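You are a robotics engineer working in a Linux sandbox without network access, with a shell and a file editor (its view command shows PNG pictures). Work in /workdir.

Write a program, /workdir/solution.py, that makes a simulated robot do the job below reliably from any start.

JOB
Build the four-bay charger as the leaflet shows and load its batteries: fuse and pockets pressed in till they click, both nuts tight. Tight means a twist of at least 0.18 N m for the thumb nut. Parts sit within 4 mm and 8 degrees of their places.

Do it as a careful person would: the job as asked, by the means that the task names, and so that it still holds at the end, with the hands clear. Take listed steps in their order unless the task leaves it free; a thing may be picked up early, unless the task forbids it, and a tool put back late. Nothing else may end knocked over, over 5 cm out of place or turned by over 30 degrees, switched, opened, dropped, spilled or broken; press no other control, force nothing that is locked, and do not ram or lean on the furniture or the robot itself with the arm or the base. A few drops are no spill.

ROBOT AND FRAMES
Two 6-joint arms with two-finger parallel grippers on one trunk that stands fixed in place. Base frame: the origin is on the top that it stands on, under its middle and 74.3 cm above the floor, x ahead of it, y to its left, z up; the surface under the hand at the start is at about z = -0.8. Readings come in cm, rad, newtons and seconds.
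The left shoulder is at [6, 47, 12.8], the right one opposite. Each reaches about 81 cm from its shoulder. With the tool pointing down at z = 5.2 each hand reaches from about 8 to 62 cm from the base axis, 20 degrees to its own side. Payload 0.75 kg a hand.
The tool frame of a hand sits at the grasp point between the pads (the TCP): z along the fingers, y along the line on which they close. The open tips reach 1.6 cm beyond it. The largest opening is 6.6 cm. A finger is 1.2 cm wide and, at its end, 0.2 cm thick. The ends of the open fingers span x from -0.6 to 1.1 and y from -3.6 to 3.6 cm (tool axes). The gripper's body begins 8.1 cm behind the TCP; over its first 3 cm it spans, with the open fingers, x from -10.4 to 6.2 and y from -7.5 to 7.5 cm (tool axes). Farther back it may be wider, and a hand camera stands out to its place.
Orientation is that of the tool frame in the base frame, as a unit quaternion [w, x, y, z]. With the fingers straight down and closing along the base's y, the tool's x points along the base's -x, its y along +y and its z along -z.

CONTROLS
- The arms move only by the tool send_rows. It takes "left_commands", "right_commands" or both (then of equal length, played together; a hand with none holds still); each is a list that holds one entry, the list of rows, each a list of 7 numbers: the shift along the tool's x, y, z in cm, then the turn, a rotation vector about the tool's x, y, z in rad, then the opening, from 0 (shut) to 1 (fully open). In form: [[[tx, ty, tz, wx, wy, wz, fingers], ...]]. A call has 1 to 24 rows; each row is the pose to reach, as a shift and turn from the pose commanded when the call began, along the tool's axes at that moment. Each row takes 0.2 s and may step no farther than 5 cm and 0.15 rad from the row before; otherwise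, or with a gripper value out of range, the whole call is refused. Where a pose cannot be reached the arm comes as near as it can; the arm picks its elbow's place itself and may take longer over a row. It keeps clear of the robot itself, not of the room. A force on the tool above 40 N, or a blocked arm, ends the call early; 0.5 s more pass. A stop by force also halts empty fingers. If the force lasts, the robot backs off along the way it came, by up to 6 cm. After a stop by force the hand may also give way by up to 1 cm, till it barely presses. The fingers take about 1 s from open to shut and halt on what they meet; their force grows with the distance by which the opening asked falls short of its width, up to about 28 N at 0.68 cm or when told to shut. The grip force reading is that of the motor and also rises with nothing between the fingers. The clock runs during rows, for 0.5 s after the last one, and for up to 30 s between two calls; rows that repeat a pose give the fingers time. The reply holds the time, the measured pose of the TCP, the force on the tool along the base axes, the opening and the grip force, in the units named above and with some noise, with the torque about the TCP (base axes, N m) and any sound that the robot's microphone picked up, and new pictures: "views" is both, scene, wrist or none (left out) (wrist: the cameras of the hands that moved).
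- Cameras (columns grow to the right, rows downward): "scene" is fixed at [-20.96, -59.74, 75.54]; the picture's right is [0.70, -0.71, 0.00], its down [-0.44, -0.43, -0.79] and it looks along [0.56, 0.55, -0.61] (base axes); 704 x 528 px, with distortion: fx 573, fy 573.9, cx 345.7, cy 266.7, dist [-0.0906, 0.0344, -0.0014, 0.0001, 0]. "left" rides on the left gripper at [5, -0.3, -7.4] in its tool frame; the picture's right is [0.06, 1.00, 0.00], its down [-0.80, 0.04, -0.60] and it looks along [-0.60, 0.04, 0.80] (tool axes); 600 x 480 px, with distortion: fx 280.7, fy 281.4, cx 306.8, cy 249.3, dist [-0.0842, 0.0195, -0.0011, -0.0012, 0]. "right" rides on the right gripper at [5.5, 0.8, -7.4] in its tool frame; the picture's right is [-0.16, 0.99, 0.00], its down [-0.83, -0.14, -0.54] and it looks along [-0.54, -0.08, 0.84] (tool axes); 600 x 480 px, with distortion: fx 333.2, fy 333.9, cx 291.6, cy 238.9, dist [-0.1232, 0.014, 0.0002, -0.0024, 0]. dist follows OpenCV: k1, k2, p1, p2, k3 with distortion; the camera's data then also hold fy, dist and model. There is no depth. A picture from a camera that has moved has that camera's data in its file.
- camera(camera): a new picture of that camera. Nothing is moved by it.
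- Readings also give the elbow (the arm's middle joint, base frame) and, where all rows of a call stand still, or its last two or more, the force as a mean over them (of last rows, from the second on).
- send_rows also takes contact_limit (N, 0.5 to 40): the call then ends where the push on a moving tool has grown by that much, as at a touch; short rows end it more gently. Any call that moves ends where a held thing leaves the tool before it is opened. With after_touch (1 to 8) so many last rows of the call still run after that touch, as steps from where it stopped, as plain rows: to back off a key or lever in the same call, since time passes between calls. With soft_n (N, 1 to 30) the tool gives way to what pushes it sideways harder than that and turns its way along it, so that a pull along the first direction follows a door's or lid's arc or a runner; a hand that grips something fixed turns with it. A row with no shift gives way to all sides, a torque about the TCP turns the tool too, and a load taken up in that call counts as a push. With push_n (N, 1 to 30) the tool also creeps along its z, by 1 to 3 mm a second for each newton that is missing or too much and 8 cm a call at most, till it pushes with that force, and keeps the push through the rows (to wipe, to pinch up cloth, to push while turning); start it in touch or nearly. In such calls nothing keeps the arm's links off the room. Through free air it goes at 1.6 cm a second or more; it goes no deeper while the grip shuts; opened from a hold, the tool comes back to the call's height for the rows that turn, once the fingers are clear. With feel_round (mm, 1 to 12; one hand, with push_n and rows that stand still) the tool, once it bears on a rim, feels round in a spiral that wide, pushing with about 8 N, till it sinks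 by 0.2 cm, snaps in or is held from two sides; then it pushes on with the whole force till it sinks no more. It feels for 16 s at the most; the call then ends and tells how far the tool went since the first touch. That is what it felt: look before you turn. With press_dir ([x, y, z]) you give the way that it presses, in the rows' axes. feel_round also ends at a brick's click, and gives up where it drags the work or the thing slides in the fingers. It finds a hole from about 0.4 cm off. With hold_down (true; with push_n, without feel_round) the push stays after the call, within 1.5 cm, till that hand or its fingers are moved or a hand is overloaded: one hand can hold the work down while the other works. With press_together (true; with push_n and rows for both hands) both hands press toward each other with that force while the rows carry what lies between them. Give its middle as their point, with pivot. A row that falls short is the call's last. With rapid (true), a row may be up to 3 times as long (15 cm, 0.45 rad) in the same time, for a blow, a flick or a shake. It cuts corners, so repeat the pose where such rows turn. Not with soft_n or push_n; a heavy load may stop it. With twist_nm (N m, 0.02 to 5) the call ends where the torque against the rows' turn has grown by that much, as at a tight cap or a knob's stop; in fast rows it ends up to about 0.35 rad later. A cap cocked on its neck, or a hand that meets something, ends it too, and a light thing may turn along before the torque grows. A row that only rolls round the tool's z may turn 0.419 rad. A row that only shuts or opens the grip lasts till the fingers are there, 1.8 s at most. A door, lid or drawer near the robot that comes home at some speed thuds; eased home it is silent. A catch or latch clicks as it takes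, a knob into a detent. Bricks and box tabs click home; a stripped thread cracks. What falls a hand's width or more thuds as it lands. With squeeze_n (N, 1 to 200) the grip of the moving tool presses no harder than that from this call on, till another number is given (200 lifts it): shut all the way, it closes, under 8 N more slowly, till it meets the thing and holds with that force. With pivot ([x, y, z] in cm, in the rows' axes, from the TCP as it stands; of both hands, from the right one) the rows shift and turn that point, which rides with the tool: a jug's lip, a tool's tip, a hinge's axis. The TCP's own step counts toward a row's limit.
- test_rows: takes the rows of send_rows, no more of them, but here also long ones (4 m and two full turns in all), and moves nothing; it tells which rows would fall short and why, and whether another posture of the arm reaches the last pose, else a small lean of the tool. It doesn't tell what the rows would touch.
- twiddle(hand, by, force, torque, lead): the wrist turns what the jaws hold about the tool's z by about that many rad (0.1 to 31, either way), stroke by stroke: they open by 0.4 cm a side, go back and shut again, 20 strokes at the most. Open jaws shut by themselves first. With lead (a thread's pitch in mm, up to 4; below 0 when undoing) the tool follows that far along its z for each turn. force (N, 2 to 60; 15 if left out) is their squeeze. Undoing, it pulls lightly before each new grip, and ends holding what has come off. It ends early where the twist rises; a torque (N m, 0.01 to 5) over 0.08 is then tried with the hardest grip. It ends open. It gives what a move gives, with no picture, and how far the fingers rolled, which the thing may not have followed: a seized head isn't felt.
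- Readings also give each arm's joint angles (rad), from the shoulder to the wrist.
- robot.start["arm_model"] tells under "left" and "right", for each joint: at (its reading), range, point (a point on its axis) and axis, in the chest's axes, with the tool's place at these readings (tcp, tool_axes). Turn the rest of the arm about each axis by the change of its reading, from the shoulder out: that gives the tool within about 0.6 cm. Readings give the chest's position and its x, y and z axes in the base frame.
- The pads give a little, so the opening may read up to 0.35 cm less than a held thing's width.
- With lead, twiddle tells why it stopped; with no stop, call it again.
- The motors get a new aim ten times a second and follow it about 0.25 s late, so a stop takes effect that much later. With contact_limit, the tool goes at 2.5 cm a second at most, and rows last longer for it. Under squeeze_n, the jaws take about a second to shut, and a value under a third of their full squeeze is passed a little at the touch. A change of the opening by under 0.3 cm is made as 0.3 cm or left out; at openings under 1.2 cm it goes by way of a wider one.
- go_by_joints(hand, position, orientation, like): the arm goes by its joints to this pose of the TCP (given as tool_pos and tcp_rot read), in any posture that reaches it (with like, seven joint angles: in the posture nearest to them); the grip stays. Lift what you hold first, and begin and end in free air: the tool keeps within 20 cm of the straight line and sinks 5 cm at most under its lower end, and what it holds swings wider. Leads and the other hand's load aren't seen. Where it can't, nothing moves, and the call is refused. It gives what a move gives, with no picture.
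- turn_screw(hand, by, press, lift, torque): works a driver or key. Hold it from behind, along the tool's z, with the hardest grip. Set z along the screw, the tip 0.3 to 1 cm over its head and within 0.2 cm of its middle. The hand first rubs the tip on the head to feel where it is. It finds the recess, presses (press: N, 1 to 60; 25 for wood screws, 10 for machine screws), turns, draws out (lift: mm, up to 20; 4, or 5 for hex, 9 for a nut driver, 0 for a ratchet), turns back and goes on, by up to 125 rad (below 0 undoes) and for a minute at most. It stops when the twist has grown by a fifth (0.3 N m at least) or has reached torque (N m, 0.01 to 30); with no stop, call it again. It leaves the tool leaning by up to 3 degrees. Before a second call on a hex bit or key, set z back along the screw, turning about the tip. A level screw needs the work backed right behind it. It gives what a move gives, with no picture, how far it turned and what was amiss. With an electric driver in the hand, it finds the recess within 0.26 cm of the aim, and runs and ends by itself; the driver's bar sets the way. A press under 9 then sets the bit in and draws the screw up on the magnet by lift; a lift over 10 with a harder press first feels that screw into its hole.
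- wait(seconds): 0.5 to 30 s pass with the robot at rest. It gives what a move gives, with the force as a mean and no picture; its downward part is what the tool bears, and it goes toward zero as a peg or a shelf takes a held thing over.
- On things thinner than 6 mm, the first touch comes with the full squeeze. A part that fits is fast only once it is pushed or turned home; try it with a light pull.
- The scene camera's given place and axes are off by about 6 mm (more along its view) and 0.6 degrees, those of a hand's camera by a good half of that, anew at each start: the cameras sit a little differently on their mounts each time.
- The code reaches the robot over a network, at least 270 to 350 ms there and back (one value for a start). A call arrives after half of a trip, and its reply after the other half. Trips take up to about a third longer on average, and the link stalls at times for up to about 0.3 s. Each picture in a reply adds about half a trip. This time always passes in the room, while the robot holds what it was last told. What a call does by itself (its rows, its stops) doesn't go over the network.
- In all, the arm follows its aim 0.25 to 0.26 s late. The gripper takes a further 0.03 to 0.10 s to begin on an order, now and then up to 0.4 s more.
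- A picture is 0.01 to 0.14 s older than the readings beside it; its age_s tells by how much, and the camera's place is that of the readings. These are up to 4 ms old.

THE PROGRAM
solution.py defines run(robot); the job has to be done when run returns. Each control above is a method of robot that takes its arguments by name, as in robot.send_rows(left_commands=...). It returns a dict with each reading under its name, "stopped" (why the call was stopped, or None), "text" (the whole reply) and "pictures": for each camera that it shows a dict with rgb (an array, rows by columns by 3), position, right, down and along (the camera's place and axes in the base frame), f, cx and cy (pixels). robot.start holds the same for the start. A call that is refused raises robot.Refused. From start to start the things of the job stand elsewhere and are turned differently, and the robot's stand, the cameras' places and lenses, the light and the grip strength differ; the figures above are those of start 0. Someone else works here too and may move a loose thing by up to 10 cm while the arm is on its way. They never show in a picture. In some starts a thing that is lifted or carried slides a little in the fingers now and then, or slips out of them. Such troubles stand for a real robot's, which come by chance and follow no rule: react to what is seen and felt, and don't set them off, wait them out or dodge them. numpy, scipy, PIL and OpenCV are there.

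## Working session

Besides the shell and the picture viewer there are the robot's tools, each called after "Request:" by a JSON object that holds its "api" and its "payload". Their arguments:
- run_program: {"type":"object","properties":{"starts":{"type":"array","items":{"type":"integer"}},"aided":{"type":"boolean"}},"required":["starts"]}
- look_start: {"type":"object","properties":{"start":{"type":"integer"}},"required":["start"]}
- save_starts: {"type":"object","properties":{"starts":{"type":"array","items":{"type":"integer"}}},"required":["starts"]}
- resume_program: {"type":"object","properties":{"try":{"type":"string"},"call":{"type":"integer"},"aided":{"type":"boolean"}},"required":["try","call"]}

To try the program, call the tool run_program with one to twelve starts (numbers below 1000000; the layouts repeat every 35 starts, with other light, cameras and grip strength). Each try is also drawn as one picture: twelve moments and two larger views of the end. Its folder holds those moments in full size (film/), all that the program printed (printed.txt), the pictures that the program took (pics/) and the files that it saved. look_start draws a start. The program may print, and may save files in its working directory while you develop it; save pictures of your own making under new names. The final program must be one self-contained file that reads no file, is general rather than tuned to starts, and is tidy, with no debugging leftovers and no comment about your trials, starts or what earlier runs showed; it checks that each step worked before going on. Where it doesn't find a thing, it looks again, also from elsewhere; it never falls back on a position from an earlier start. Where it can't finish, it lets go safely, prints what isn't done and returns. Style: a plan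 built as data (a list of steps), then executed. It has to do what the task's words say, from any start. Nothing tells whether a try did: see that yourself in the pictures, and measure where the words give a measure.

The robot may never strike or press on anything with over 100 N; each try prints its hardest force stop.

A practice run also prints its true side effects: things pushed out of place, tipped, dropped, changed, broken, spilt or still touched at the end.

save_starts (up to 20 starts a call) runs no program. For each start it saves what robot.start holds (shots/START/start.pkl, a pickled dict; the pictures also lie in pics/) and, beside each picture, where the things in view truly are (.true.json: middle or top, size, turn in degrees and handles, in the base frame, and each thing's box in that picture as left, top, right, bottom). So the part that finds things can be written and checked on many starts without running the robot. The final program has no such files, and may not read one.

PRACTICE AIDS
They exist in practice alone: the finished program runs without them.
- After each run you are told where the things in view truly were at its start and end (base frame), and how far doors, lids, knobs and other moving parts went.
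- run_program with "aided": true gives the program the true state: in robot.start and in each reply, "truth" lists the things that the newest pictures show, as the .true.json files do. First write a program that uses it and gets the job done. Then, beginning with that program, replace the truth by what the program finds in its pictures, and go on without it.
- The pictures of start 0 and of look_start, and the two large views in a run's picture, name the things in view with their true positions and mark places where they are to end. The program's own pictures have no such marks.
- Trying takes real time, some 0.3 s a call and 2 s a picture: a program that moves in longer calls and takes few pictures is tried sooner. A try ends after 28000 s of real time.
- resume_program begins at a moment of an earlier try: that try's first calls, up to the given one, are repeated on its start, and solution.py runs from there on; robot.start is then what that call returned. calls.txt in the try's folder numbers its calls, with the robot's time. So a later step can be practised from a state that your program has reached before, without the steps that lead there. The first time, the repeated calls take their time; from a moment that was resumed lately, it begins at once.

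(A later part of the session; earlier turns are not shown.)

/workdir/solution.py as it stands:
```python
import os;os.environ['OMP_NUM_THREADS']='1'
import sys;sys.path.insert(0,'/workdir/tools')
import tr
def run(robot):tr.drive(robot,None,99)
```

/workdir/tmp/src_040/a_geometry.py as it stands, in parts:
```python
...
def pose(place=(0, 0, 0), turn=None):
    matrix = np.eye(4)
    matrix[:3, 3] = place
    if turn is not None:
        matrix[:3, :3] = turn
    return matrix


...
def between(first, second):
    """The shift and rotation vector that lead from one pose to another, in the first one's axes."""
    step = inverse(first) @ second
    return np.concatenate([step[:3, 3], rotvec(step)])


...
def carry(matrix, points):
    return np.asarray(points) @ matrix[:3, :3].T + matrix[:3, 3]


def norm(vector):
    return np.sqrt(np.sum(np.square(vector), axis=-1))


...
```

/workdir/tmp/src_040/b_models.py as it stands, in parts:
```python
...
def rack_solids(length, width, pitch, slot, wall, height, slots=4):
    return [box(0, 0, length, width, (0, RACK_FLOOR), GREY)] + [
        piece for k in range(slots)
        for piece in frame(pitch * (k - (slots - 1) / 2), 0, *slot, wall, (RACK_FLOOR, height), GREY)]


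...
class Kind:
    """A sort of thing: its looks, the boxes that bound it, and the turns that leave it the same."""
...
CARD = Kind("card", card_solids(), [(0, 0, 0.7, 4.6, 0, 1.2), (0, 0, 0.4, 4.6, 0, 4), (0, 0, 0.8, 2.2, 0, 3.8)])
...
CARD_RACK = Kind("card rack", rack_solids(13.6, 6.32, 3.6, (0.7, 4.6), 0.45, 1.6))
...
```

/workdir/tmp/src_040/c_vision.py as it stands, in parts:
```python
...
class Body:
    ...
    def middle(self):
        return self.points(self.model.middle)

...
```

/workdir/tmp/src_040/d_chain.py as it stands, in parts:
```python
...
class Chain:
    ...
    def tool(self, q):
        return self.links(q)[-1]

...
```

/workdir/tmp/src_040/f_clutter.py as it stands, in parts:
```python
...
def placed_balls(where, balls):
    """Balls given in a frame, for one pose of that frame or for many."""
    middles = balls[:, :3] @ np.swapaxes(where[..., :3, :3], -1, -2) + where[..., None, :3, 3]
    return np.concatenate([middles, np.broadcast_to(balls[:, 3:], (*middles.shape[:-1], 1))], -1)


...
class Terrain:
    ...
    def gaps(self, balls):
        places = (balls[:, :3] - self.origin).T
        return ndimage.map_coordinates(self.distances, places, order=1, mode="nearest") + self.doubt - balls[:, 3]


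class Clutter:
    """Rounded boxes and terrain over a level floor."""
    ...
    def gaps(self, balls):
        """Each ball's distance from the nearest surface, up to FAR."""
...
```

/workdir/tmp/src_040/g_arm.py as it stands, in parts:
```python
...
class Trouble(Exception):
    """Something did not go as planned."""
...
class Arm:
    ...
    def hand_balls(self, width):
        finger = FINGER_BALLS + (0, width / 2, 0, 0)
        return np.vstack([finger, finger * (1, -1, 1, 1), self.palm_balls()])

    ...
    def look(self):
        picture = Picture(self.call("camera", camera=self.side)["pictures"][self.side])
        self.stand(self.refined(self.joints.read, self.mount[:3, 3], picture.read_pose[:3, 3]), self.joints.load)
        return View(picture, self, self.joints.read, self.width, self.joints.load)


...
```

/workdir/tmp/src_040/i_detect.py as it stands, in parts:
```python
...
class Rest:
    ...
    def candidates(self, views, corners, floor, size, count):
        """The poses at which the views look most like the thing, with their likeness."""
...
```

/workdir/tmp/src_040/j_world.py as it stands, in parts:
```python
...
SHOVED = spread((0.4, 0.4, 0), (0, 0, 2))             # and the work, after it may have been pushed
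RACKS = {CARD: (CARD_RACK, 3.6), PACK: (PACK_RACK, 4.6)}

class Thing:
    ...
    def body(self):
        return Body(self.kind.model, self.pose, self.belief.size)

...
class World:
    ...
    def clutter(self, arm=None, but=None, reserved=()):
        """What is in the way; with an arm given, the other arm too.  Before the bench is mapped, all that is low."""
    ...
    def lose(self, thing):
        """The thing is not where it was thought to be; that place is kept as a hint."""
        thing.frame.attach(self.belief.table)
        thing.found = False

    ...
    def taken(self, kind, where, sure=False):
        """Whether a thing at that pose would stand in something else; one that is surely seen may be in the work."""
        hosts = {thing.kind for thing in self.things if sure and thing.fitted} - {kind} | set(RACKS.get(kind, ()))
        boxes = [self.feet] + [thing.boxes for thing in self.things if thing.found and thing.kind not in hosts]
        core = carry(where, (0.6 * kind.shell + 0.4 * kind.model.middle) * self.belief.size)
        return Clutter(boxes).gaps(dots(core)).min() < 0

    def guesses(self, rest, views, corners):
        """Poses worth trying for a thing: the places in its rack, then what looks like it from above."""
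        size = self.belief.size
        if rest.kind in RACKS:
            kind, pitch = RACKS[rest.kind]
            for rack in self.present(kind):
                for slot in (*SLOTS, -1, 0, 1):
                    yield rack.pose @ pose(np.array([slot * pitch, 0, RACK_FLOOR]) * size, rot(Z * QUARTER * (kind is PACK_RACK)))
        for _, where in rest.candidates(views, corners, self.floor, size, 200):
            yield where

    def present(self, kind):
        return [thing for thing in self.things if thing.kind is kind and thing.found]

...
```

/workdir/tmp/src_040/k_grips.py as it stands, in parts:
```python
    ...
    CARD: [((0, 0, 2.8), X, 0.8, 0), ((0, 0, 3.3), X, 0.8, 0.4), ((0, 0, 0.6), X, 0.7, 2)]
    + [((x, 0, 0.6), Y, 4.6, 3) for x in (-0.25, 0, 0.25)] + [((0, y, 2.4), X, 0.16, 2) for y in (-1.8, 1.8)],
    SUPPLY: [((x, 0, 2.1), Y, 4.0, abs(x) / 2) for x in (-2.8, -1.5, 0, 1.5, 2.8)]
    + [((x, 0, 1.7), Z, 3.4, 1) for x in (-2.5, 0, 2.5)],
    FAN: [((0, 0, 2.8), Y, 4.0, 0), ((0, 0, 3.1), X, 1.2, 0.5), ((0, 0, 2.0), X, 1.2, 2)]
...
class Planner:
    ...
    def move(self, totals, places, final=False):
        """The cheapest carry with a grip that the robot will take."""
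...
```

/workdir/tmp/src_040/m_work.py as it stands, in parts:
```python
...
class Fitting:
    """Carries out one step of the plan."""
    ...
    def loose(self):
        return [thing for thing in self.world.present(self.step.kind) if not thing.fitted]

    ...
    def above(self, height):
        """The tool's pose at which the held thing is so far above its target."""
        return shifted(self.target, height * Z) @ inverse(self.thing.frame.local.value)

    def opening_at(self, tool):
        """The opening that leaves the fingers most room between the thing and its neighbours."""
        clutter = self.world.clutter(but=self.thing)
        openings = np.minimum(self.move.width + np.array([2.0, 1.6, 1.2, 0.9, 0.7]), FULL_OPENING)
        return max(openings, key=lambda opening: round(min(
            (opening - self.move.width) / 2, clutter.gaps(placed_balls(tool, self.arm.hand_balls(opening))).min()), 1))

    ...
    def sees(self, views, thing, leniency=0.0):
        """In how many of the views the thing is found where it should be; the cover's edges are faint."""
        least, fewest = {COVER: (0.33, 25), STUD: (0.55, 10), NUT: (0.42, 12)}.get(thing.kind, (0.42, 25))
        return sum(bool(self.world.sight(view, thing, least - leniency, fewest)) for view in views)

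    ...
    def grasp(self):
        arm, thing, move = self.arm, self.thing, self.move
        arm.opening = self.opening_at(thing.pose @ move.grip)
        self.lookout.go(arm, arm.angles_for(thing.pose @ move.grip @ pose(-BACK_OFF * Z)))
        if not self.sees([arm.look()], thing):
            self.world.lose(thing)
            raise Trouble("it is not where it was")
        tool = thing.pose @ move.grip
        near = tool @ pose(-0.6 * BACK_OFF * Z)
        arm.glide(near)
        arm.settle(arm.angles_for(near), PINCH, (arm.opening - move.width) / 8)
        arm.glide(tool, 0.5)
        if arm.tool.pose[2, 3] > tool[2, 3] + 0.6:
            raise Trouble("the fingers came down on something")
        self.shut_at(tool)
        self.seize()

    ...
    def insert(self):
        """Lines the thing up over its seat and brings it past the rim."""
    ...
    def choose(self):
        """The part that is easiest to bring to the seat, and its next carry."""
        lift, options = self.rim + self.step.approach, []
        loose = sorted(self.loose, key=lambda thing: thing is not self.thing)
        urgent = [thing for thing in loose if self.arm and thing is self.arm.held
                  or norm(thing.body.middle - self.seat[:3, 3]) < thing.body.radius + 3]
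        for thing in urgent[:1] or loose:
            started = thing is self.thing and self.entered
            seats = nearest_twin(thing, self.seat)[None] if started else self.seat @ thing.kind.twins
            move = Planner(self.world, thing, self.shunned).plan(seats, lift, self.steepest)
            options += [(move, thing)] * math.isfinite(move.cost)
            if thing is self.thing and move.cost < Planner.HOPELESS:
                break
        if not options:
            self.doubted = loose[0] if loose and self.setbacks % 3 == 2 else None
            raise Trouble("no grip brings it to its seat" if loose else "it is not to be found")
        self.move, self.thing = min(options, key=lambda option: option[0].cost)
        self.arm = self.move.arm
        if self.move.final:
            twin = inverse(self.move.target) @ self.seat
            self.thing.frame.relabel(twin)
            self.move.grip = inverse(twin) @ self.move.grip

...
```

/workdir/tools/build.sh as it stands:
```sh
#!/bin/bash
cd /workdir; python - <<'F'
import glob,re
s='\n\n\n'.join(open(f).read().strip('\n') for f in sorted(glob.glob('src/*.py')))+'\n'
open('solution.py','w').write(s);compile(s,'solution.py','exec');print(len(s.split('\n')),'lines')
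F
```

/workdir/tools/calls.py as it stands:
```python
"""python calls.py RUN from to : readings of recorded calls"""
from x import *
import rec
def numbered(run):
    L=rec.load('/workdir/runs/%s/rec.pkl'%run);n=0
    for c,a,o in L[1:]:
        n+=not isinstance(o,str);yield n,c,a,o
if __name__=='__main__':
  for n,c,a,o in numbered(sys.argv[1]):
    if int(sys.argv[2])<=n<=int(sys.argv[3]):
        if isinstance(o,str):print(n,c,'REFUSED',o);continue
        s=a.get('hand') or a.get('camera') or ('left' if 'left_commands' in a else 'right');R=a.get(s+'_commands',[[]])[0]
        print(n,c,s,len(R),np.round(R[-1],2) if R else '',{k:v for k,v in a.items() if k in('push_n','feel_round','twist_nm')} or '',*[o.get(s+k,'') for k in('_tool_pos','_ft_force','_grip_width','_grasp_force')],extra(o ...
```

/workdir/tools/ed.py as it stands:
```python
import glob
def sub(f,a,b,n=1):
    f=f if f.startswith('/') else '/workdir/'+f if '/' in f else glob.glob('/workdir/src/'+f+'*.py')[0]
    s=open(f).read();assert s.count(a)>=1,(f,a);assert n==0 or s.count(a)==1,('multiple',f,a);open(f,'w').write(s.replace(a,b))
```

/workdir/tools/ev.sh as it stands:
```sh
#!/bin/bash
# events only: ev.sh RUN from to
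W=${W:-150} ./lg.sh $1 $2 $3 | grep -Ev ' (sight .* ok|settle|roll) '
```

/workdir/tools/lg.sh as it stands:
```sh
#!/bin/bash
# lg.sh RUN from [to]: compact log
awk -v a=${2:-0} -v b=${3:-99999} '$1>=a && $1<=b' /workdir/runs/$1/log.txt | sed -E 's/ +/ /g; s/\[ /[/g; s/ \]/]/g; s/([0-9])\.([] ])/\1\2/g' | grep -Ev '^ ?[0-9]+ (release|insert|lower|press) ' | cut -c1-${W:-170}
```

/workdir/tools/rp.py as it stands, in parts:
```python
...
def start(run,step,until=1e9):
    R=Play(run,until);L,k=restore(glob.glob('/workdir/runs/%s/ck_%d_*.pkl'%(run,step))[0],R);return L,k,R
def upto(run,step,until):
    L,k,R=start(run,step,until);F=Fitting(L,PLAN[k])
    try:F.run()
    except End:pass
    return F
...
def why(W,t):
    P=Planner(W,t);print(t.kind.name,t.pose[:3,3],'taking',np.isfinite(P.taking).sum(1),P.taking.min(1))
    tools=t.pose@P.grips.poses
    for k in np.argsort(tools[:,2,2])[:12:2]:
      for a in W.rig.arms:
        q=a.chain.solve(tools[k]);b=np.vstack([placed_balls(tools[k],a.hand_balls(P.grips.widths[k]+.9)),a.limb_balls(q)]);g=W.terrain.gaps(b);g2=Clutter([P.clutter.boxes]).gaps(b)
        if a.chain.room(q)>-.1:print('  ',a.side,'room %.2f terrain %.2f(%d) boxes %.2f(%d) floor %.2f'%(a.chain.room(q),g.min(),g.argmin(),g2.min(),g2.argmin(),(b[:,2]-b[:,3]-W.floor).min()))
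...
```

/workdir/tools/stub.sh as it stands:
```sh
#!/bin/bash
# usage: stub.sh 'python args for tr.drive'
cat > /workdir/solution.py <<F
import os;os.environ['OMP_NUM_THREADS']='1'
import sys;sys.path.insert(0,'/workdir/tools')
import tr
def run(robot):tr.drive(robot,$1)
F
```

View /workdir/tmp/a.png

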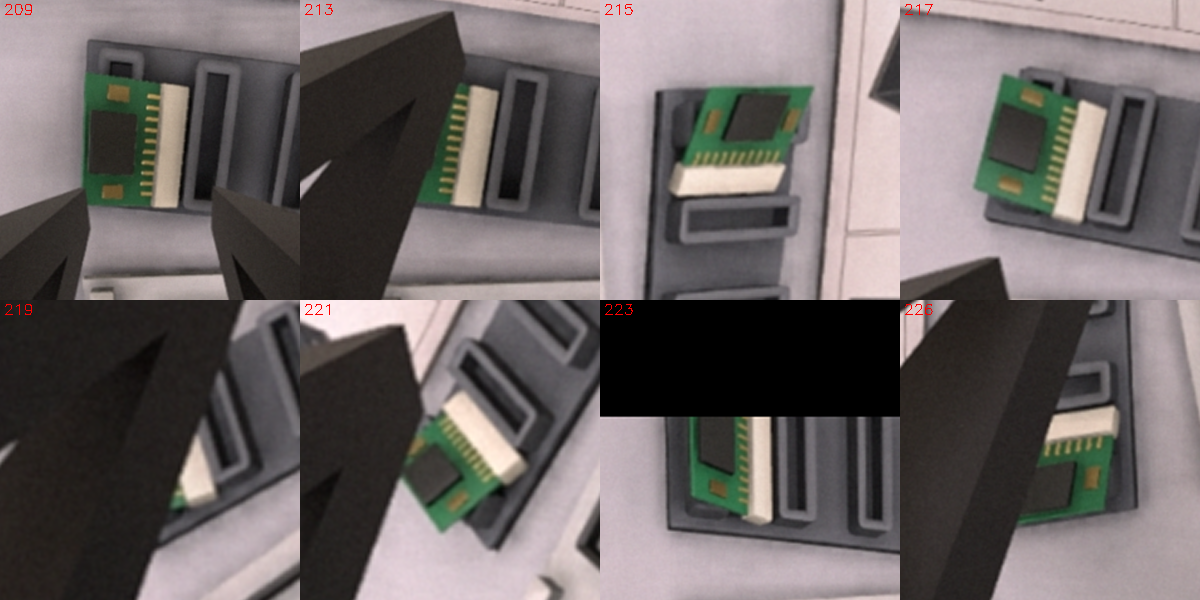

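```bash
cd /workdir/tools; export OMP_NUM_THREADS=1; python calls.py 040_start17 176 184 | cut -c1-140; W=140 ./lg.sh 040_start17 174 184; sed -n '/^class Kind/,/^def /p;/^def rack_solids/,/^def /p;/^def card_solids/,/^def /p' ../src/b_models.py; grep -n "^CARD =\|^CHASSIS =\|^COVER =\|^FAN =" -A1 ../src/b_models.py; cat > ../tmp/q.py <<'F'
import sys;sys.path.insert(0,'/workdir/tools')
from rp import *
F=upto('040_start17',2,181);W=F.world;a=F.arm
r=W.present(CARD_RACK)[0]
for t in W.present(CARD)[:4]:
    if not t.fitted:print(t is F.thing,t.pose[:3,3].round(2),between(r.pose,t.pose).round(2))
b=placed_balls(a.tool.pose,a.hand_balls(a.width));print('gap',W.clutter(but=F.thing).gaps(b).min(),Clutter([F.thing.boxes]).gaps(b).min())
L,k,R=start('040_start17',4);W=L.world
t=[t for t in W.present(CARD) if not t.fitted][0]
print(between(r.pose,t.pose).round(2));why(W,t)
F
python ../tmp/q.py
```

```text
176 send_rows right 6 [14.62 -3.64  3.16 -0.03  0.15  0.1   0.22]  [44.28, -0.21, 9.32] [-7.6, -11.8, -1.4] 1.44 0.0 
177 camera right 0       
178 send_rows right 3 [ 0.03  0.22  2.78 -0.01 -0.    0.01  0.22]  [45.18, -0.25, 7.02] [-3.8, -5.8, 0.2] 1.44 0.0 
179 send_rows right 9 [ 0.08 -0.01 -0.78  0.01 -0.   -0.    0.22]  [45.07, -0.35, 6.82] [2.4, 5.3, 0.8] 1.44 0.0 
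180 send_rows right 7 [ 0.09  0.06  3.7  -0.01  0.    0.01  0.22]  [46.5, -0.37, 4.0] [-8.4, -11.1, -0.9] 1.44 0.2 
181 send_rows right 1 [ 0.1  -0.05 -0.81  0.01  0.   -0.    0.22]  [46.43, -0.46, 4.02] [-1.7, -3.4, -0.8] 1.44 0.0 
182 send_rows right 2 [0. 0. 0. 0. 0. 0. 0.]  [46.43, -0.52, 3.72] [8.1, 12.7, 2.8] 0.66 27.9 
183 send_rows right 7 [ 0.78 -0.15 -1.78 -0.01 -0.   -0.01  0.  ]  [46.42, -0.4, 6.74] [-7.2, -12.2, -1.9] 0.66 27.8 
184 camera right 0       
 177 sight r card ok 0.74 n238 s0.6 [1.8 0.1 0.1 -0.1 -0.1 -0.4] T[4 -2 -3] t0
 179 settle 1 0.055
 182 grasp [0.7 0 2.4 -0 0.2 -0] w0.66
 184 sight r card ok 0.70 n338 s0.2 [0.1 -0.1 -0.2 0.4 -0.2 -0.2] T[3 -2 -4] t0
def card_solids():
    return [box(0, 0, 0.7, 4.6, (0, 1.15), IVORY), box(0, 0, 0.16, 4.6, (1.15, 4.0), GREEN),
            box(0, 0, 0.8, 2.2, (2.07, 3.8), BLACK)]


def supply_solids():
def rack_solids(length, width, pitch, slot, wall, height, slots=4):
    return [box(0, 0, length, width, (0, RACK_FLOOR), GREY)] + [
        piece for k in range(slots)
        for piece in frame(pitch * (k - (slots - 1) / 2), 0, *slot, wall, (RACK_FLOOR, height), GREY)]


def pack_rack_solids(filled):
class Kind:
    """A sort of thing: its looks, the boxes that bound it, and the turns that leave it the same."""

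    def __init__(self, name, solids, bulk=None, twins=2, mass=0.02, look=None):
        self.name, self.model, self.mass = name, Model(solids), mass
        self.look = Model(look) if look else self.model    # as it is to be expected from afar
        extent = self.model.high - self.model.low
        x, y, length, width, bottom, top = np.array(bulk or [(0, 0, *extent[:2], 0, extent[2])], float).T
        self.middles = np.stack([x, y, (bottom + top) / 2], 1)
        self.halves = np.stack([length, width, top - bottom], 1) / 2
        self.round = twins > 4
        self.twins = [turned(Z * 2 * math.pi * k / twins) for k in range(twins)]
        steps = [np.linspace(-1, 1, int(min(side / 0.8, 7)) + 2) for side in extent]
        grid = np.array(list(itertools.product(*steps)))
        self.shell = self.model.middle + grid[np.abs(grid).max(1) == 1] * extent / 2


CHASSIS = Kind("chassis", chassis_solids(), chassis_bulk(), twins=1)
COVER = Kind("cover", cover_solids(), [(0, 0, 21, 15, 0, COVER_TOP), (0, 0, 7.8, 1.2, 0, 7.7)], mass=0.2)
STUD = Kind("stud", [cone(0, 0, [(0.59, -0.3), (0.59, 1.05), (0.47, 1.3)], WHITE)], [(0, 0, 0.5, 0.5, 0, 1.3)], 12)
CARD = Kind("card", card_solids(), [(0, 0, 0.7, 4.6, 0, 1.2), (0, 0, 0.4, 4.6, 0, 4), (0, 0, 0.8, 2.2, 0, 3.8)])
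SUPPLY = Kind("power supply", supply_solids(), mass=0.1)
FAN = Kind("fan", fan_solids())
CAPACITOR = Kind("capacitor", capacitor_solids(), twins=12)
FUSE = Kind("fuse", fuse_solids(), [(0, 0, 0.4, 2.2, 0, 1.2), (0, 0, 0.9, 2.9, 1.2, 3.4)])
NUT = Kind("nut", nut_solids(DULL), twins=12, look=nut_solids(BLACK))
POCKET = Kind("pocket", pocket_solids())
PACK = Kind("pack", pack_solids(), twins=1, mass=0.08)
CARD_RACK = Kind("card rack", rack_solids(13.6, 6.32, 3.6, (0.7, 4.6), 0.45, 1.6))
PACK_RACK = Kind("pack rack", pack_rack_solids(()), look=pack_rack_solids(SLOTS))
HOLDER = Kind("fuse holder", rack_solids(2.4, 3.9, 0, (0.5, 2.3), 0.4, 1.6, slots=1))

FULL_OPENING = 6.6
FINGER_TIP = 1.65
FINGER_OUTLINE = [(-0.21, 0, FINGER_TIP), (0.78, 0, FINGER_TIP), (-0.21, 0.16, FINGER_TIP), (0.78, 0.16, FINGER_TIP),
                  (3.0, 0.6, -5), (-2.6, 0.67, -5), (2.2, 3.1, -5), (-2.6, 3.1, -5), (-2.6, 0.8, -8), (-2.6, 3, -8)]
FINGERS = {side: Model([Solid(np.array(FINGER_OUTLINE) * (1, side, 1), BLACK, False)]) for side in (-1, 1)}


def finger_balls():
113:CHASSIS = Kind("chassis", chassis_solids(), chassis_bulk(), twins=1)
114:COVER = Kind("cover", cover_solids(), [(0, 0, 21, 15, 0, COVER_TOP), (0, 0, 7.8, 1.2, 0, 7.7)], mass=0.2)
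115-STUD = Kind("stud", [cone(0, 0, [(0.59, -0.3), (0.59, 1.05), (0.47, 1.3)], WHITE)], [(0, 0, 0.5, 0.5, 0, 1.3)], 12)
116:CARD = Kind("card", card_solids(), [(0, 0, 0.7, 4.6, 0, 1.2), (0, 0, 0.4, 4.6, 0, 4), (0, 0, 0.8, 2.2, 0, 3.8)])
117-SUPPLY = Kind("power supply", supply_solids(), mass=0.1)
118:FAN = Kind("fan", fan_solids())
119-CAPACITOR = Kind("capacitor", capacitor_solids(), twins=12)
True [47.25 -0.45  0.03] [ 1.53 -0.07  0.46 -0.01 -0.01  3.13]
False [47.22  1.96 -0.12] [ 3.9   0.33  0.31  0.01 -0.01  0.08]
gap 0.4911437 0.23547488
[ 2.62  0.32  0.85 -1.72  0.02 -2.62]
card [47.03  0.7   0.42] taking [0 0] [inf inf]
   left room -0.08 terrain -0.32(61) boxes -0.67(29) floor 0.73
```

```bash
cd /workdir/tools; W=150 ./lg.sh 040_start17 598 614 | grep -v "cover ok"; W=150 ./ev.sh 040_start17 614 660 | head -12; echo; W=150 ./lg.sh 040_start19 150 163 | grep -v "chassis ok";  W=150 ./ev.sh 040_start19 163 205; grep -h "tighten" ../runs/040*/log.txt | awk '{printf $3" "}'; grep -h "roll 3.0\|roll 2" ../runs/040*/log.txt | sed 's/\[/ /g;s/\]/ /g' | awk '{print $12}' | sort -n | awk '{a[NR]=$1}END{print "height mm",a[1],a[int(NR*.05)],a[int(NR*.5)],a[int(NR*.95)],a[NR],NR}'
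```

```text
 599 sight l nut ok 0.42 n272 s1.0 [0.1 -1.7 0.5 -4.2 -0.2 -0.1] T[6 -1 -3] t0
 602 sight l stud ok 0.69 n20 s1.1 [-0.2 1.7 -0 0 0 0] 
 602 sight l nut ok 0.63 n271 s1.2 [-0 1.4 0.1 4 -0.1 -0.4] T[3 -2 -3] t5
 604 sight r nut ok 0.80 n39 s0.9 [-0 1.1 1.6 -2 0.1 0] T[4 -2 -2] t5
 605 settle 0 0.061
 607 sight r stud FAIL 0.33 n25 s1.0 [0 0 0 0 0 0] 
 607 sight l stud FAIL 0.00 n0 s0.0 [0 0 0 0 0 0] 
 607 sight r nut ok 0.68 n32 s0.3 [-0 0 0.2 0 0.1 -0] T[4 -1 -1] t3
 607 sight l nut ok 0.61 n276 s1.7 [-0 -0.1 0.3 1.1 0.2 -0.1] T[3 -1 -1] t3
 607 settle 0 0.027
 608 dip 0.89 [-0.6 -0.9 13.1 1.4 0 -0.5] F[-2 3 5] w2.11
 609 dip 0.35 0.08 [0.8 -0.1 13.1 1.3 0 -0.3] F[-5 7 7] w2.11
 610 dip 0.12 0.13 [0.7 0.5 12.5 1.3 -0 -0.5] F[-1 0 5] w2.11
 611 dip 0.12 0.2 [0.5 1.2 12.1 1.3 0 -0.3] F[-1 2 6] w2.11
 613 sight r stud FAIL 0.43 n8 s0.9 [0 0 0 0 0 0] 
 613 sight l stud FAIL 0.00 n0 s0.0 [0 0 0 0 0 0] 
 613 sight r nut ok 0.86 n30 s1.4 [-0 -0.4 0.4 -4.7 0 -0] T[4 -1 -2] t3
 613 sight l nut ok 0.59 n273 s1.3 [-0 -0.5 0.1 -0.9 0 0] T[3 -1 -2] t3
 613 !! The nut: it came down on the rim.
 634 work seen in 7 T[4 -1 -2] t0
 634 CARRY nut left via [33 47] from [33 44] tilt 20 8 w2.11 cost 7.4
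 640 dip 0.21 [0.2 -0.5 1 0.1 0.2 -0.1] F[0 0 12] w2.11
 643 CARRY nut left final from [33 47] tilt 0 0 w2.21 cost 3.9
 649 grasp [-1.8 0 -0.3 -0 0.2 -0] w2.11

 150 sight r card ok 0.72 n189 s1.0 [0 -0.5 0.3 -0.2 -0 -0] T[-5 1 2] t1
 150 sight l card ok 0.56 n488 s0.9 [0.1 0.2 -0.1 0.2 -0.1 0.1] T[-5 1 2] t1
 159 settle 9 0.069
 160 dip 1.37 [-0.1 -0.4 6.2 -0.1 -0.1 -0.1] F[0 -1 2] w0.71
 162 sight r card ok 0.63 n127 s1.7 [0 -0.1 3.4 0.1 0 -0] T[-6 1 5] t0
 162 sight l card ok 0.57 n442 s2.3 [0 -0.1 -0.4 0.4 -0.1 -0] T[-5 1 5] t0
 162 !! The card: it came down on the rim.
 182 work seen in 7 T[-5 2 -7] t0
 182 CARRY card left final from [34 44] tilt 20 8 w0.71 cost 3.7
 192 dip 1.35 [0.7 0.2 7.1 0.5 -0.4 -0.1] F[-1 3 2] w0.71
 200 check [-0 0.5 0.2 0 0.3 -0.2] F[0 -1 -3] w2.32
 200 STEP 2
 200 CARRY card left final from [44 4] tilt 8 8 w0.83 cost 3.8
0.36 0.32 0.32 0.31 0.33 0.32 0.33 0.32 height mm -3.4 -2.1 -0.8 0.2 0.8 119
```

```bash
cd /workdir/tools; export OMP_NUM_THREADS=1; grep -n "^SLOTS\|^RACK_FLOOR\|^def frame" -A1 ../src/*.py | head; sed -n '/^def frame(/,/^def /p' ../src/*.py | head -12; python - <<'F'
from ed import *
sub('b_','''CARD_RACK = Kind("card rack", rack_solids(13.6, 6.32, 3.6, (0.7, 4.6), 0.45, 1.6))''','''CARD_RACK = Kind("card rack", rack_solids(13.6, 6.32, 3.6, (0.7, 4.6), 0.45, 1.6),
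                 [(0, 0, 13.6, 6.32, 0, RACK_FLOOR)] + [(3.6 * slot, 0, 1.76, 5.66, 0, 1.6) for slot in SLOTS])''')
sub('k_','''[((0, y, 2.4), X, 0.16, 2) for y in (-1.8, 1.8)],
''','''[((0, y, 2.4), X, 0.16, 2) for y in (-1.8, 1.8)]
    + [((x, 0, z), Y, 4.6, 6) for x in (-0.3, 0.3) for z in (2.0, 3.2)],
''')
sub('j_','''    def guesses(self, rest, views, corners):
        """Poses worth trying for a thing: the places in its rack, then what looks like it from above."""
        size = self.belief.size
        if rest.kind in RACKS:
            kind, pitch = RACKS[rest.kind]
            for rack in self.present(kind):
                for slot in (*SLOTS, -1, 0, 1):
                    yield rack.pose @ pose(np.array([slot * pitch, 0, RACK_FLOOR]) * size, rot(Z * QUARTER * (kind is PACK_RACK)))
        for _, where in rest.candidates(views, corners, self.floor, size, 200):
            yield where
''','''    def rack_places(self, kind, slots):
        """The poses of a thing that stands in its rack, so many pitches from the middle."""
        rack_kind, pitch, turn = RACKS.get(kind, (None, 0, 0))
        return [rack.pose @ pose(np.array([slot * pitch, 0, RACK_FLOOR]) * self.belief.size, rot(turn * Z))
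                for rack in self.present(rack_kind) for slot in slots]

    def in_slot(self, thing):
        return any(norm((place - thing.pose)[:3, 3]) < 0.7 for place in self.rack_places(thing.kind, SLOTS))

    def guesses(self, rest, views, corners):
        """Poses worth trying for a thing: in and between the slots of its rack, then what looks like it from above."""
        yield from self.rack_places(rest.kind, (*SLOTS, -1, 0, 1))
        for _, where in rest.candidates(views, corners, self.floor, self.belief.size, 200):
            yield where
''')
sub('j_','RACKS = {CARD: (CARD_RACK, 3.6), PACK: (PACK_RACK, 4.6)}','RACKS = {CARD: (CARD_RACK, 3.6, 0), PACK: (PACK_RACK, 4.6, QUARTER)}    # rack, pitch of its slots, turn in a slot')
sub('j_','| set(RACKS.get(kind, ()))','| set(RACKS.get(kind, ())[:1])')
sub('m_','''        """The part that is easiest to bring to the seat, and its next carry."""''','''        """The part that is easiest to bring to the seat, and its next carry; first of all one that could topple."""''')
sub('m_','''key=lambda option: option[0].cost)''','''key=lambda option: option[0].cost + 8 * self.world.in_slot(option[1]))''')
sub('m_','''        if not self.sees([arm.look()], thing):
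            self.world.lose(thing)
            raise Trouble("it is not where it was")
        tool = thing.pose @ move.grip
''','''        views = [arm.look()]
        if not self.sees(views, thing):
            self.world.lose(thing)
            raise Trouble("it is not where it was")
        for neighbour in self.loose:
            if 0 < norm(neighbour.body.middle - thing.body.middle) < 3.2:
                self.sees(views, neighbour)
        tool = thing.pose @ move.grip
        arm.opening = self.opening_at(tool)
''')
F
cat > ../tmp/q.py <<'F'
import sys;sys.path.insert(0,'/workdir/tools')
from rp import *
for run,st,ps in(('040_start17',4,3),('040_start17',0,0),('040_start13',0,0),('040_start15',0,0),('039_start0',0,0),('039_start12',0,0),('036_start5',4,3),('036_start7',4,3)):
  L,k,R=start(run,st);W=L.world;F=Fitting(L,PLAN[ps]);print(run,[int(W.in_slot(t)) for t in F.loose],end=' ')
  try:F.choose();m=F.move;print(F.loose.index(F.thing),m.arm.side,m.final,'w%.1f cost %.1f'%(m.width,m.cost),(F.thing.pose@m.grip)[:3,2].round(1))
  except Trouble as e:print(e,[(t.body.middle.round(),between(W.chassis.pose,t.pose).round(1)) for t in F.loose])
F
python ../tmp/q.py
```

```text
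../src/a_geometry.py:194:def frame(x, y, length, width, wall, zs, colour):
../src/a_geometry.py-195-    """Four walls round an opening of the given length and width."""
--
../src/b_models.py:11:SLOTS = (-1.5, -0.5, 0.5, 1.5)
../src/b_models.py-12-NUT_SCALLOPS, NUT_RIMS = 16, (0.31, 1.6)
--
../src/h_views.py:5:def frames_along(directions, rolls):
../src/h_views.py-6-    """Rotation matrices whose z axes are the given directions."""
def frame(x, y, length, width, wall, zs, colour):
    """Four walls round an opening of the given length and width."""
    return [piece for side in (-1, 1) for piece in (
        box(x + side * (length + wall) / 2, y, wall, width + 2 * wall, zs, colour),
        box(x, y + side * (width + wall) / 2, length + 2 * wall, wall, zs, colour))]


def ring(x, y, bore, diameter, zs, colour, sides=16):
040_start17 [0] 0 right False w4.4 cost 25.1 [ 0.1  0.4 -0.9]
040_start17 [1, 1, 1, 0] 3 left True w0.8 cost 5.9 [ 0.3 -0.  -1. ]
040_start13 [0, 1, 0, 1] 0 right True w0.8 cost 3.9 [ 0.1 -0.  -1. ]
040_start15 [1, 0, 1, 1] 1 right True w0.8 cost 4.3 [ 0. -0. -1.]
039_start0 [0, 1, 1, 1] 0 left True w0.8 cost 4.1 [ 0. -0. -1.]
039_start12 [1, 1, 1, 0] 3 left True w0.8 cost 4.0 [ 0.  0. -1.]
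036_start5 [0] no grip brings it to its seat [(array([29., -7.,  1.]), array([ 4.2, -1. ,  2. , -0.4,  1.6, -0.1]))]
036_start7 [0] 0 left False w4.3 cost 24.2 [-0.2 -0.1 -1. ]
```

```bash
cd /workdir/tools; df -h /workdir | tail -1; du -sh ../runs ../runs/040_start13; ./build.sh && ./stub.sh "None,99"; rm -rf ../tmp/src_041; cp -r ../src ../tmp/src_041
```

```text
/dev/vda        252G   13G   70G  15% /
11G	../runs
2793 lines
```

Request:
{"api": "run_program", "payload": {"starts": [0,16,17,18,36,37,38,39], "aided": true}}

```text
start 0: the program ran to its end; ended at 2481 s after 1229 calls; force stops 0; side effects: none; picture: runs/041_start0/film.png
truly, at the start (base frame, cm): charger chassis middle [29.0, 18.4, 2.9], turned -86.0 degrees; power supply middle [20.7, -16.5, 0.9], turned 172.0 degrees; circuit card middle [46.1, 21.4, 1.8], turned 87.0 degrees; circuit card middle [45.9, 17.7, 1.8], turned 87.0 degrees; circuit card middle [45.6, 14.1, 1.8], turned -92.0 degrees; circuit card middle [45.3, 11.9, 1.8], turned 88.0 degrees; cooling fan middle [17.2, 4.0, 1.2], turned 64.0 degrees; capacitor middle [6.4, 6.5, 1.0], turned 129.0 degrees; charger cover middle [43.5, 46.3, 3.1], turned -81.0 degrees; training pack middle [30.6, -9.8, 3.5], turned 82.0 degrees; training pack middle [35.3, -10.4, 3.5], turned -100.0 degrees; training pack middle [39.9, -11.1, 3.5], turned 82.0 degrees; training pack middle [44.5, -11.7, 3.5], turned 82.0 degrees; fuse middle [46.9, 29.2, -0.4], turned -12.0 degrees; thumb nut middle [62.5, -6.7, 0.0], turned -23.0 degrees; thumb nut middle [55.0, -7.4, 0.0], turned -76.0 degrees
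truly, at the end (base frame, cm): charger chassis middle [29.0, 18.5, 2.9], turned -89.0 degrees; charger cover middle [28.9, 18.6, 3.9], turned -89.0 degrees; training pack middle [33.4, 22.8, 9.4], turned -89.0 degrees; training pack middle [24.1, 22.6, 9.4], turned -89.0 degrees; training pack middle [33.7, 14.5, 9.4], turned -89.0 degrees; training pack middle [24.1, 14.3, 9.4], turned -89.0 degrees; thumb nut middle [29.1, 9.6, 6.2], turned -148.0 degrees; thumb nut middle [28.8, 27.5, 6.2], turned 157.0 degrees; battery pocket middle [24.0, 22.7, 6.3], turned 91.0 degrees; battery pocket middle [24.2, 14.4, 6.3], turned -89.0 degrees; battery pocket middle [33.6, 22.8, 6.3], turned -89.0 degrees; battery pocket middle [33.7, 14.5, 6.3], turned 91.0 degrees; copper sleeve middle [30.6, -39.0, 1.7], turned -35.0 degrees; clamp disc middle [38.4, -44.8, -0.1], turned -40.0 degrees; knurled collar middle [39.9, -35.2, -0.1], turned 91.0 degrees; cross hub middle [24.4, -34.2, 0.0], turned -137.0 degrees
DONE
cpu 189

start 16: the program ran to its end; ended at 2176 s after 1114 calls; force stops 0; side effects: none; picture: runs/041_start16/film.png
truly, at the start (base frame, cm): charger chassis middle [31.4, 1.1, 3.4], turned -95.0 degrees; power supply middle [13.4, -22.6, 1.3], turned 176.0 degrees; circuit card middle [46.4, -5.3, 2.2], turned 98.0 degrees; circuit card middle [46.4, -8.6, 2.2], turned 90.0 degrees; circuit card middle [47.2, -10.7, 2.2], turned 95.0 degrees; circuit card middle [47.5, -14.4, 2.2], turned 95.0 degrees; cooling fan middle [29.8, -33.9, 1.6], turned 114.0 degrees; capacitor middle [11.9, -14.1, 1.4], turned 17.0 degrees; charger cover middle [46.2, 27.6, 3.5], turned -89.0 degrees; training pack middle [36.0, -29.1, 4.0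], turned 98.0 degrees; training pack middle [40.8, -28.5, 4.0], turned 98.0 degrees; training pack middle [45.5, -27.8, 4.0], turned 98.0 degrees; training pack middle [50.2, -27.2, 4.0], turned 98.0 degrees; fuse middle [27.1, -17.4, 0.0], turned -165.0 degrees; thumb nut middle [45.6, 6.8, 0.4], turned 158.0 degrees; thumb nut middle [29.3, -29.3, 0.4], turned 137.0 degrees
truly, at the end (base frame, cm): charger chassis middle [30.9, 1.4, 3.4], turned -94.0 degrees; charger cover middle [31.0, 1.3, 4.4], turned -94.0 degrees; training pack middle [36.2, 5.3, 10.0], turned -95.0 degrees; training pack middle [26.4, 5.8, 10.0], turned -94.0 degrees; training pack middle [35.5, -3.2, 10.0], turned -95.0 degrees; training pack middle [25.8, -2.5, 10.0], turned -94.0 degrees; thumb nut middle [31.6, 10.5, 7.3], turned 119.0 degrees; thumb nut middle [30.3, -7.7, 6.7], turned -147.0 degrees; battery pocket middle [26.4, 5.9, 6.8], turned -94.0 degrees; battery pocket middle [25.8, -2.6, 6.8], turned 86.0 degrees; battery pocket middle [36.1, 5.2, 6.8], turned 86.0 degrees; battery pocket middle [35.5, -3.2, 6.8], turned 86.0 degrees; knurled collar middle [29.9, -44.3, 0.2], turned 39.0 degrees; loading coil middle [44.7, -46.5, 2.0], turned 136.0 degrees; cross hub middle [20.4, -46.3, 0.5], turned -128.0 degrees; clamp disc middle [30.8, -56.4, 0.2], turned -107.0 degrees
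416 The cover: it came down on the rim.
480 The nut: it came down on the rim.
DONE
cpu 169

start 17: the program ran to its end; ended at 3042 s after 1502 calls; force stops 0; side effects: none; picture: runs/041_start17/film.png
truly, at the start (base frame, cm): charger chassis middle [34.2, -4.3, 3.3], turned -93.0 degrees; power supply middle [27.1, -23.4, 1.4], turned -31.0 degrees; circuit card middle [46.7, 2.1, 2.2], turned 86.0 degrees; circuit card middle [46.9, -0.1, 2.2], turned 81.0 degrees; circuit card middle [46.3, -3.5, 2.2], turned 81.0 degrees; circuit card middle [45.8, -6.9, 2.2], turned 81.0 degrees; cooling fan middle [42.6, -18.8, 1.7], turned 34.0 degrees; capacitor middle [47.2, 14.1, 1.4], turned 179.0 degrees; charger cover middle [44.0, 36.2, 3.4], turned -161.0 degrees; training pack middle [37.0, -33.2, 3.8], turned 62.0 degrees; training pack middle [40.9, -35.3, 3.8], turned 62.0 degrees; training pack middle [44.7, -37.3, 3.8], turned 62.0 degrees; training pack middle [48.5, -39.4, 3.8], turned 60.0 degrees; fuse middle [56.1, -24.9, 0.2], turned 151.0 degrees; thumb nut middle [18.6, -44.1, 0.5], turned -35.0 degrees; thumb nut middle [27.9, -16.7, 0.5], turned -20.0 degrees
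truly, at the end (base frame, cm): charger chassis middle [33.4, -3.9, 3.3], turned -90.0 degrees; charger cover middle [33.3, -3.9, 4.2], turned 90.0 degrees; training pack middle [37.8, 0.0, 9.3], turned -90.0 degrees; training pack middle [29.0, 0.0, 9.3], turned -90.0 degrees; training pack middle [37.8, -7.8, 9.3], turned -90.0 degrees; training pack middle [28.8, -7.8, 9.3], turned -91.0 degrees; thumb nut middle [33.3, -12.2, 6.3], turned 161.0 degrees; thumb nut middle [33.4, 4.5, 6.3], turned 152.0 degrees; battery pocket middle [37.7, -7.8, 6.4], turned 90.0 degrees; battery pocket middle [28.9, 0.0, 6.4], turned -90.0 degrees; battery pocket middle [28.8, -7.8, 6.4], turned -90.0 degrees; battery pocket middle [37.8, -0.1, 6.4], turned 90.0 degrees; knurled collar middle [33.2, -48.5, 0.5], turned 56.0 degrees; loading coil middle [38.2, -53.4, 2.3], turned 62.0 degrees; battery holder middle [42.8, -36.3, 0.8], turned -28.0 degrees; cross hub middle [23.2, -55.5, 0.7], turned -154.0 degrees
422 The fuse: it came down on the rim.
439 The fuse: the work is not where it was.
516 The fuse: something is in the way where it was to stand.
522 The fuse: the work is not where it was.
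586 The fuse: the fuse could not be fitted.
703 The nut: it is not where it was.
DONE
cpu 189

start 18: the program ran to its end; ended at 2711 s after 1708 calls; force stops 0; side effects: none; picture: runs/041_start18/film.png
truly, at the start (base frame, cm): charger chassis middle [24.8, 3.9, 3.6], turned -179.0 degrees; power supply middle [25.9, 22.8, 1.5], turned -101.0 degrees; circuit card middle [42.7, -1.1, 2.4], turned 111.0 degrees; circuit card middle [44.4, -3.1, 2.4], turned 112.0 degrees; circuit card middle [45.8, -6.5, 2.4], turned 110.0 degrees; circuit card middle [47.2, -10.0, 2.4], turned 112.0 degrees; cooling fan middle [30.0, -16.7, 1.8], turned 171.0 degrees; capacitor middle [30.2, -11.8, 1.6], turned 32.0 degrees; charger cover middle [45.5, 36.5, 3.7], turned -167.0 degrees; training pack middle [31.7, -30.5, 4.2], turned 65.0 degrees; training pack middle [35.9, -32.5, 4.2], turned 65.0 degrees; training pack middle [40.2, -34.5, 4.2], turned 65.0 degrees; training pack middle [44.5, -36.6, 4.2], turned 65.0 degrees; fuse middle [12.9, -21.1, 0.2], turned 167.0 degrees; thumb nut middle [35.8, -7.2, 0.6], turned 160.0 degrees; thumb nut middle [22.9, -6.6, 0.6], turned -81.0 degrees
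truly, at the end (base frame, cm): charger chassis middle [24.6, 4.0, 3.6], turned -175.0 degrees; circuit card middle [20.9, 7.4, 2.7], turned -175.0 degrees; charger cover middle [24.5, 4.1, 4.5], turned 5.0 degrees; training pack middle [29.1, -0.3, 10.2], turned -175.0 degrees; training pack middle [28.3, 9.3, 10.2], turned -175.0 degrees; training pack middle [20.8, -1.1, 10.2], turned -174.0 degrees; training pack middle [19.1, 8.9, 8.0], turned -173.0 degrees; fuse middle [17.3, 7.0, 2.3], turned -175.0 degrees; thumb nut middle [15.5, 3.3, 6.9], turned 35.0 degrees; thumb nut middle [33.6, 4.8, 6.9], turned -41.0 degrees; battery pocket middle [28.3, 9.3, 7.0], turned 5.0 degrees; battery pocket middle [20.7, -1.1, 7.0], turned -175.0 degrees; battery pocket middle [13.6, 33.2, 1.0], turned -161.0 degrees; battery pocket middle [29.1, -0.4, 7.0], turned 5.0 degrees; knurled collar middle [35.5, -48.4, 0.4], turned 129.0 degrees; cross hub middle [27.0, -41.2, 0.7], turned -121.0 degrees
1016 The pocket: no grip brings it to its seat.
GAVE UP at step 14 the pocket could not be fitted
DONE
cpu 232

start 36: the program ran to its end; ended at 2242 s after 1127 calls; force stops 0; side effects: none; picture: runs/041_start36/film.png
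truly, at the start (base frame, cm): charger chassis middle [33.6, 3.1, 3.3], turned -79.0 degrees; power supply middle [51.1, -36.1, 1.2], turned -12.0 degrees; circuit card middle [45.5, 16.1, 2.1], turned 98.0 degrees; circuit card middle [46.1, 12.4, 2.1], turned 98.0 degrees; circuit card middle [46.6, 8.6, 2.1], turned 98.0 degrees; circuit card middle [47.1, 4.9, 2.1], turned 98.0 degrees; cooling fan middle [26.0, -17.2, 1.5], turned -87.0 degrees; capacitor middle [15.0, -17.9, 1.3], turned -157.0 degrees; charger cover middle [39.3, 40.7, 3.5], turned -5.0 degrees; training pack middle [31.7, -24.9, 3.9], turned -99.0 degrees; training pack middle [36.5, -25.6, 3.9], turned 81.0 degrees; training pack middle [41.3, -26.4, 3.9], turned 81.0 degrees; training pack middle [46.0, -27.2, 3.9], turned 81.0 degrees; fuse middle [12.3, -7.3, -0.1], turned 64.0 degrees; thumb nut middle [57.0, -18.2, 0.3], turned 61.0 degrees; thumb nut middle [55.6, -22.2, 0.3], turned -111.0 degrees
truly, at the end (base frame, cm): charger chassis middle [33.4, 2.9, 3.3], turned -80.0 degrees; charger cover middle [33.3, 3.0, 4.3], turned -80.0 degrees; training pack middle [27.6, 6.4, 10.0], turned -80.0 degrees; training pack middle [37.4, 8.2, 10.0], turned -80.0 degrees; training pack middle [38.9, -0.3, 10.0], turned -80.0 degrees; training pack middle [29.2, -2.1, 10.0], turned -80.0 degrees; thumb nut middle [35.0, -6.2, 6.7], turned -27.0 degrees; thumb nut middle [31.8, 12.1, 6.7], turned 173.0 degrees; battery pocket middle [27.7, 6.4, 6.8], turned 100.0 degrees; battery pocket middle [38.9, -0.4, 6.8], turned 100.0 degrees; battery pocket middle [29.2, -2.1, 6.8], turned 100.0 degrees; battery pocket middle [37.4, 8.1, 6.8], turned -80.0 degrees; cross hub middle [34.1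, -44.1, 0.3], turned -67.0 degrees; loading coil middle [46.4, -41.3, 1.8], turned 48.0 degrees; clamp disc middle [34.4, -53.9, 0.1], turned -53.0 degrees; knurled collar middle [44.0, -48.2, 0.1], turned 147.0 degrees
852 The pocket: it is not where it was.
DONE
cpu 172

start 37: the program ran to its end; ended at 2437 s after 1348 calls; force stops 0; side effects: none; picture: runs/041_start37/film.png
truly, at the start (base frame, cm): charger chassis middle [31.0, -2.5, 3.3], turned -85.0 degrees; power supply middle [28.4, 21.5, 1.4], turned 16.0 degrees; circuit card middle [46.3, 6.1, 2.3], turned 110.0 degrees; circuit card middle [47.4, 2.9, 2.3], turned 110.0 degrees; circuit card middle [48.6, -0.3, 2.3], turned 110.0 degrees; circuit card middle [49.8, -3.5, 2.3], turned 110.0 degrees; cooling fan middle [48.2, -23.1, 1.7], turned -13.0 degrees; capacitor middle [55.3, -30.3, 1.5], turned 131.0 degrees; charger cover middle [44.5, 20.0, 3.5], turned -88.0 degrees; training pack middle [23.0, -38.0, 3.9], turned 52.0 degrees; training pack middle [26.4, -40.7, 3.9], turned 52.0 degrees; training pack middle [29.8, -43.4, 3.9], turned 52.0 degrees; training pack middle [33.2, -46.1, 3.9], turned 52.0 degrees; fuse middle [32.5, -18.0, 0.2], turned -31.0 degrees; thumb nut middle [19.8, -7.8, 0.6], turned -159.0 degrees; thumb nut middle [41.1, -47.4, 0.6], turned 138.0 degrees
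truly, at the end (base frame, cm): charger chassis middle [30.7, -2.4, 3.3], turned -84.0 degrees; charger cover middle [30.8, -2.5, 4.2], turned -84.0 degrees; training pack middle [34.8, 1.9, 9.4], turned -84.0 degrees; training pack middle [26.7, -6.8, 9.4], turned -84.0 degrees; training pack middle [26.0, 1.0, 9.4], turned 96.0 degrees; training pack middle [35.6, -5.8, 9.4], turned -84.0 degrees; thumb nut middle [29.9, 5.8, 6.3], turned 157.0 degrees; thumb nut middle [31.6, -10.7, 6.3], turned 64.0 degrees; battery pocket middle [25.9, 0.9, 6.4], turned 96.0 degrees; battery pocket middle [26.7, -6.8, 6.4], turned 96.0 degrees; battery pocket middle [34.8, 1.8, 6.4], turned -84.0 degrees; battery pocket middle [35.6, -5.9, 6.4], turned 96.0 degrees; battery holder middle [28.1, -42.1, 0.9], turned -38.0 degrees; cross hub middle [21.8, -54.6, 0.8], turned -105.0 degrees; knurled collar middle [39.8, -58.8, 0.5], turned 125.0 degrees; copper sleeve middle [30.0, -65.1, 2.6], turned -106.0 degrees
1070 The pocket: it slipped in the fingers.
1199 The pack: it slipped in the fingers.
DONE
cpu 204

start 38: the program ran to its end; ended at 2203 s after 1094 calls; force stops 0; side effects: none; picture: runs/041_start38/film.png
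truly, at the start (base frame, cm): charger chassis middle [32.5, 6.0, 3.6], turned -89.0 degrees; power supply middle [13.2, -13.3, 1.5], turned -105.0 degrees; circuit card middle [49.7, 13.4, 2.5], turned 93.0 degrees; circuit card middle [49.9, 9.5, 2.5], turned 93.0 degrees; circuit card middle [50.8, 4.1, 2.5], turned 87.0 degrees; circuit card middle [50.3, 1.8, 2.5], turned 93.0 degrees; cooling fan middle [30.6, 24.7, 1.8], turned 13.0 degrees; capacitor middle [27.9, -15.1, 1.6], turned -35.0 degrees; charger cover middle [43.5, 36.8, 3.8], turned -86.0 degrees; training pack middle [39.9, -22.5, 4.3], turned 86.0 degrees; training pack middle [44.8, -22.9, 4.3], turned 86.0 degrees; training pack middle [49.8, -23.2, 4.3], turned 86.0 degrees; training pack middle [54.7, -23.5, 4.3], turned 85.0 degrees; fuse middle [13.7, -29.0, 0.2], turned 34.0 degrees; thumb nut middle [42.0, 20.7, 0.5], turned -35.0 degrees; thumb nut middle [13.5, 2.6, 0.5], turned -57.0 degrees
truly, at the end (base frame, cm): charger chassis middle [32.4, 6.1, 3.6], turned -89.0 degrees; charger cover middle [32.5, 6.0, 4.7], turned -89.0 degrees; training pack middle [37.5, 10.5, 10.6], turned -90.0 degrees; training pack middle [27.4, 10.4, 10.6], turned -89.0 degrees; training pack middle [37.5, 1.6, 10.6], turned -90.0 degrees; training pack middle [27.5, 1.6, 10.6], turned -89.0 degrees; thumb nut middle [32.3, 15.5, 7.1], turned 160.0 degrees; thumb nut middle [32.5, -3.4, 7.1], turned 150.0 degrees; battery pocket middle [27.4, 10.3, 7.2], turned 91.0 degrees; battery pocket middle [37.5, 10.4, 7.2], turned 91.0 degrees; battery pocket middle [37.6, 1.6, 7.2], turned 91.0 degrees; battery pocket middle [27.5, 1.5, 7.2], turned -90.0 degrees; knurled collar middle [32.2, -43.3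, 0.3], turned 74.0 degrees; copper sleeve middle [24.3, -52.7, 2.2], turned -126.0 degrees; cross hub middle [22.7, -41.4, 0.5], turned -80.0 degrees; clamp disc middle [39.5, -53.9, 0.4], turned -73.0 degrees
DONE
cpu 166

start 39: the program ran to its end; ended at 2540 s after 1350 calls; force stops 0; side effects: none; picture: runs/041_start39/film.png
truly, at the start (base frame, cm): charger chassis middle [25.2, 0.7, 2.8], turned 84.0 degrees; power supply middle [3.2, 27.4, 0.8], turned -136.0 degrees; circuit card middle [43.8, 3.6, 1.7], turned 101.0 degrees; circuit card middle [44.5, 1.5, 1.7], turned 99.0 degrees; circuit card middle [45.2, -3.4, 1.7], turned 101.0 degrees; circuit card middle [45.9, -6.9, 1.7], turned 101.0 degrees; cooling fan middle [40.5, -16.9, 1.1], turned 58.0 degrees; capacitor middle [54.2, -20.8, 0.9], turned -153.0 degrees; charger cover middle [38.4, 27.1, 2.9], turned -116.0 degrees; training pack middle [26.3, -31.9, 3.4], turned -91.0 degrees; training pack middle [30.9, -31.8, 3.4], turned 91.0 degrees; training pack middle [35.4, -31.7, 3.4], turned 91.0 degrees; training pack middle [40.0, -31.6, 3.4], turned 91.0 degrees; fuse middle [26.1, -16.7, -0.4], turned -152.0 degrees; thumb nut middle [37.2, -10.3, -0.1], turned 106.0 degrees; thumb nut middle [20.1, -18.7, -0.1], turned 137.0 degrees
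truly, at the end (base frame, cm): charger chassis middle [24.9, 0.9, 2.8], turned 84.0 degrees; charger cover middle [24.9, 0.9, 3.7], turned -96.0 degrees; training pack middle [19.9, -2.7, 9.1], turned 84.0 degrees; training pack middle [29.1, -3.6, 9.1], turned 85.0 degrees; training pack middle [20.7, 5.4, 9.1], turned 85.0 degrees; training pack middle [30.0, 4.4, 9.1], turned 84.0 degrees; thumb nut middle [25.7, 9.6, 5.9], turned 92.0 degrees; thumb nut middle [24.0, -7.8, 5.9], turned -62.0 degrees; battery pocket middle [29.9, 4.4, 6.1], turned -96.0 degrees; battery pocket middle [19.8, -2.7, 6.1], turned -96.0 degrees; battery pocket middle [20.7, 5.4, 6.1], turned -96.0 degrees; battery pocket middle [29.1, -3.7, 6.1], turned 84.0 degrees; loading coil middle [38.4, -45.4, 1.6], turned 38.0 degrees; knurled collar middle [35.2, -52.3, -0.2], turned 80.0 degrees; cross hub middle [20.6, -48.8, 0.0], turned -49.0 degrees; battery holder middle [33.1, -31.8, 0.2], turned 1.0 degrees
462 The cover: it slipped in the fingers.
945 The pocket: the fingers came down on something.
DONE
cpu 193
```

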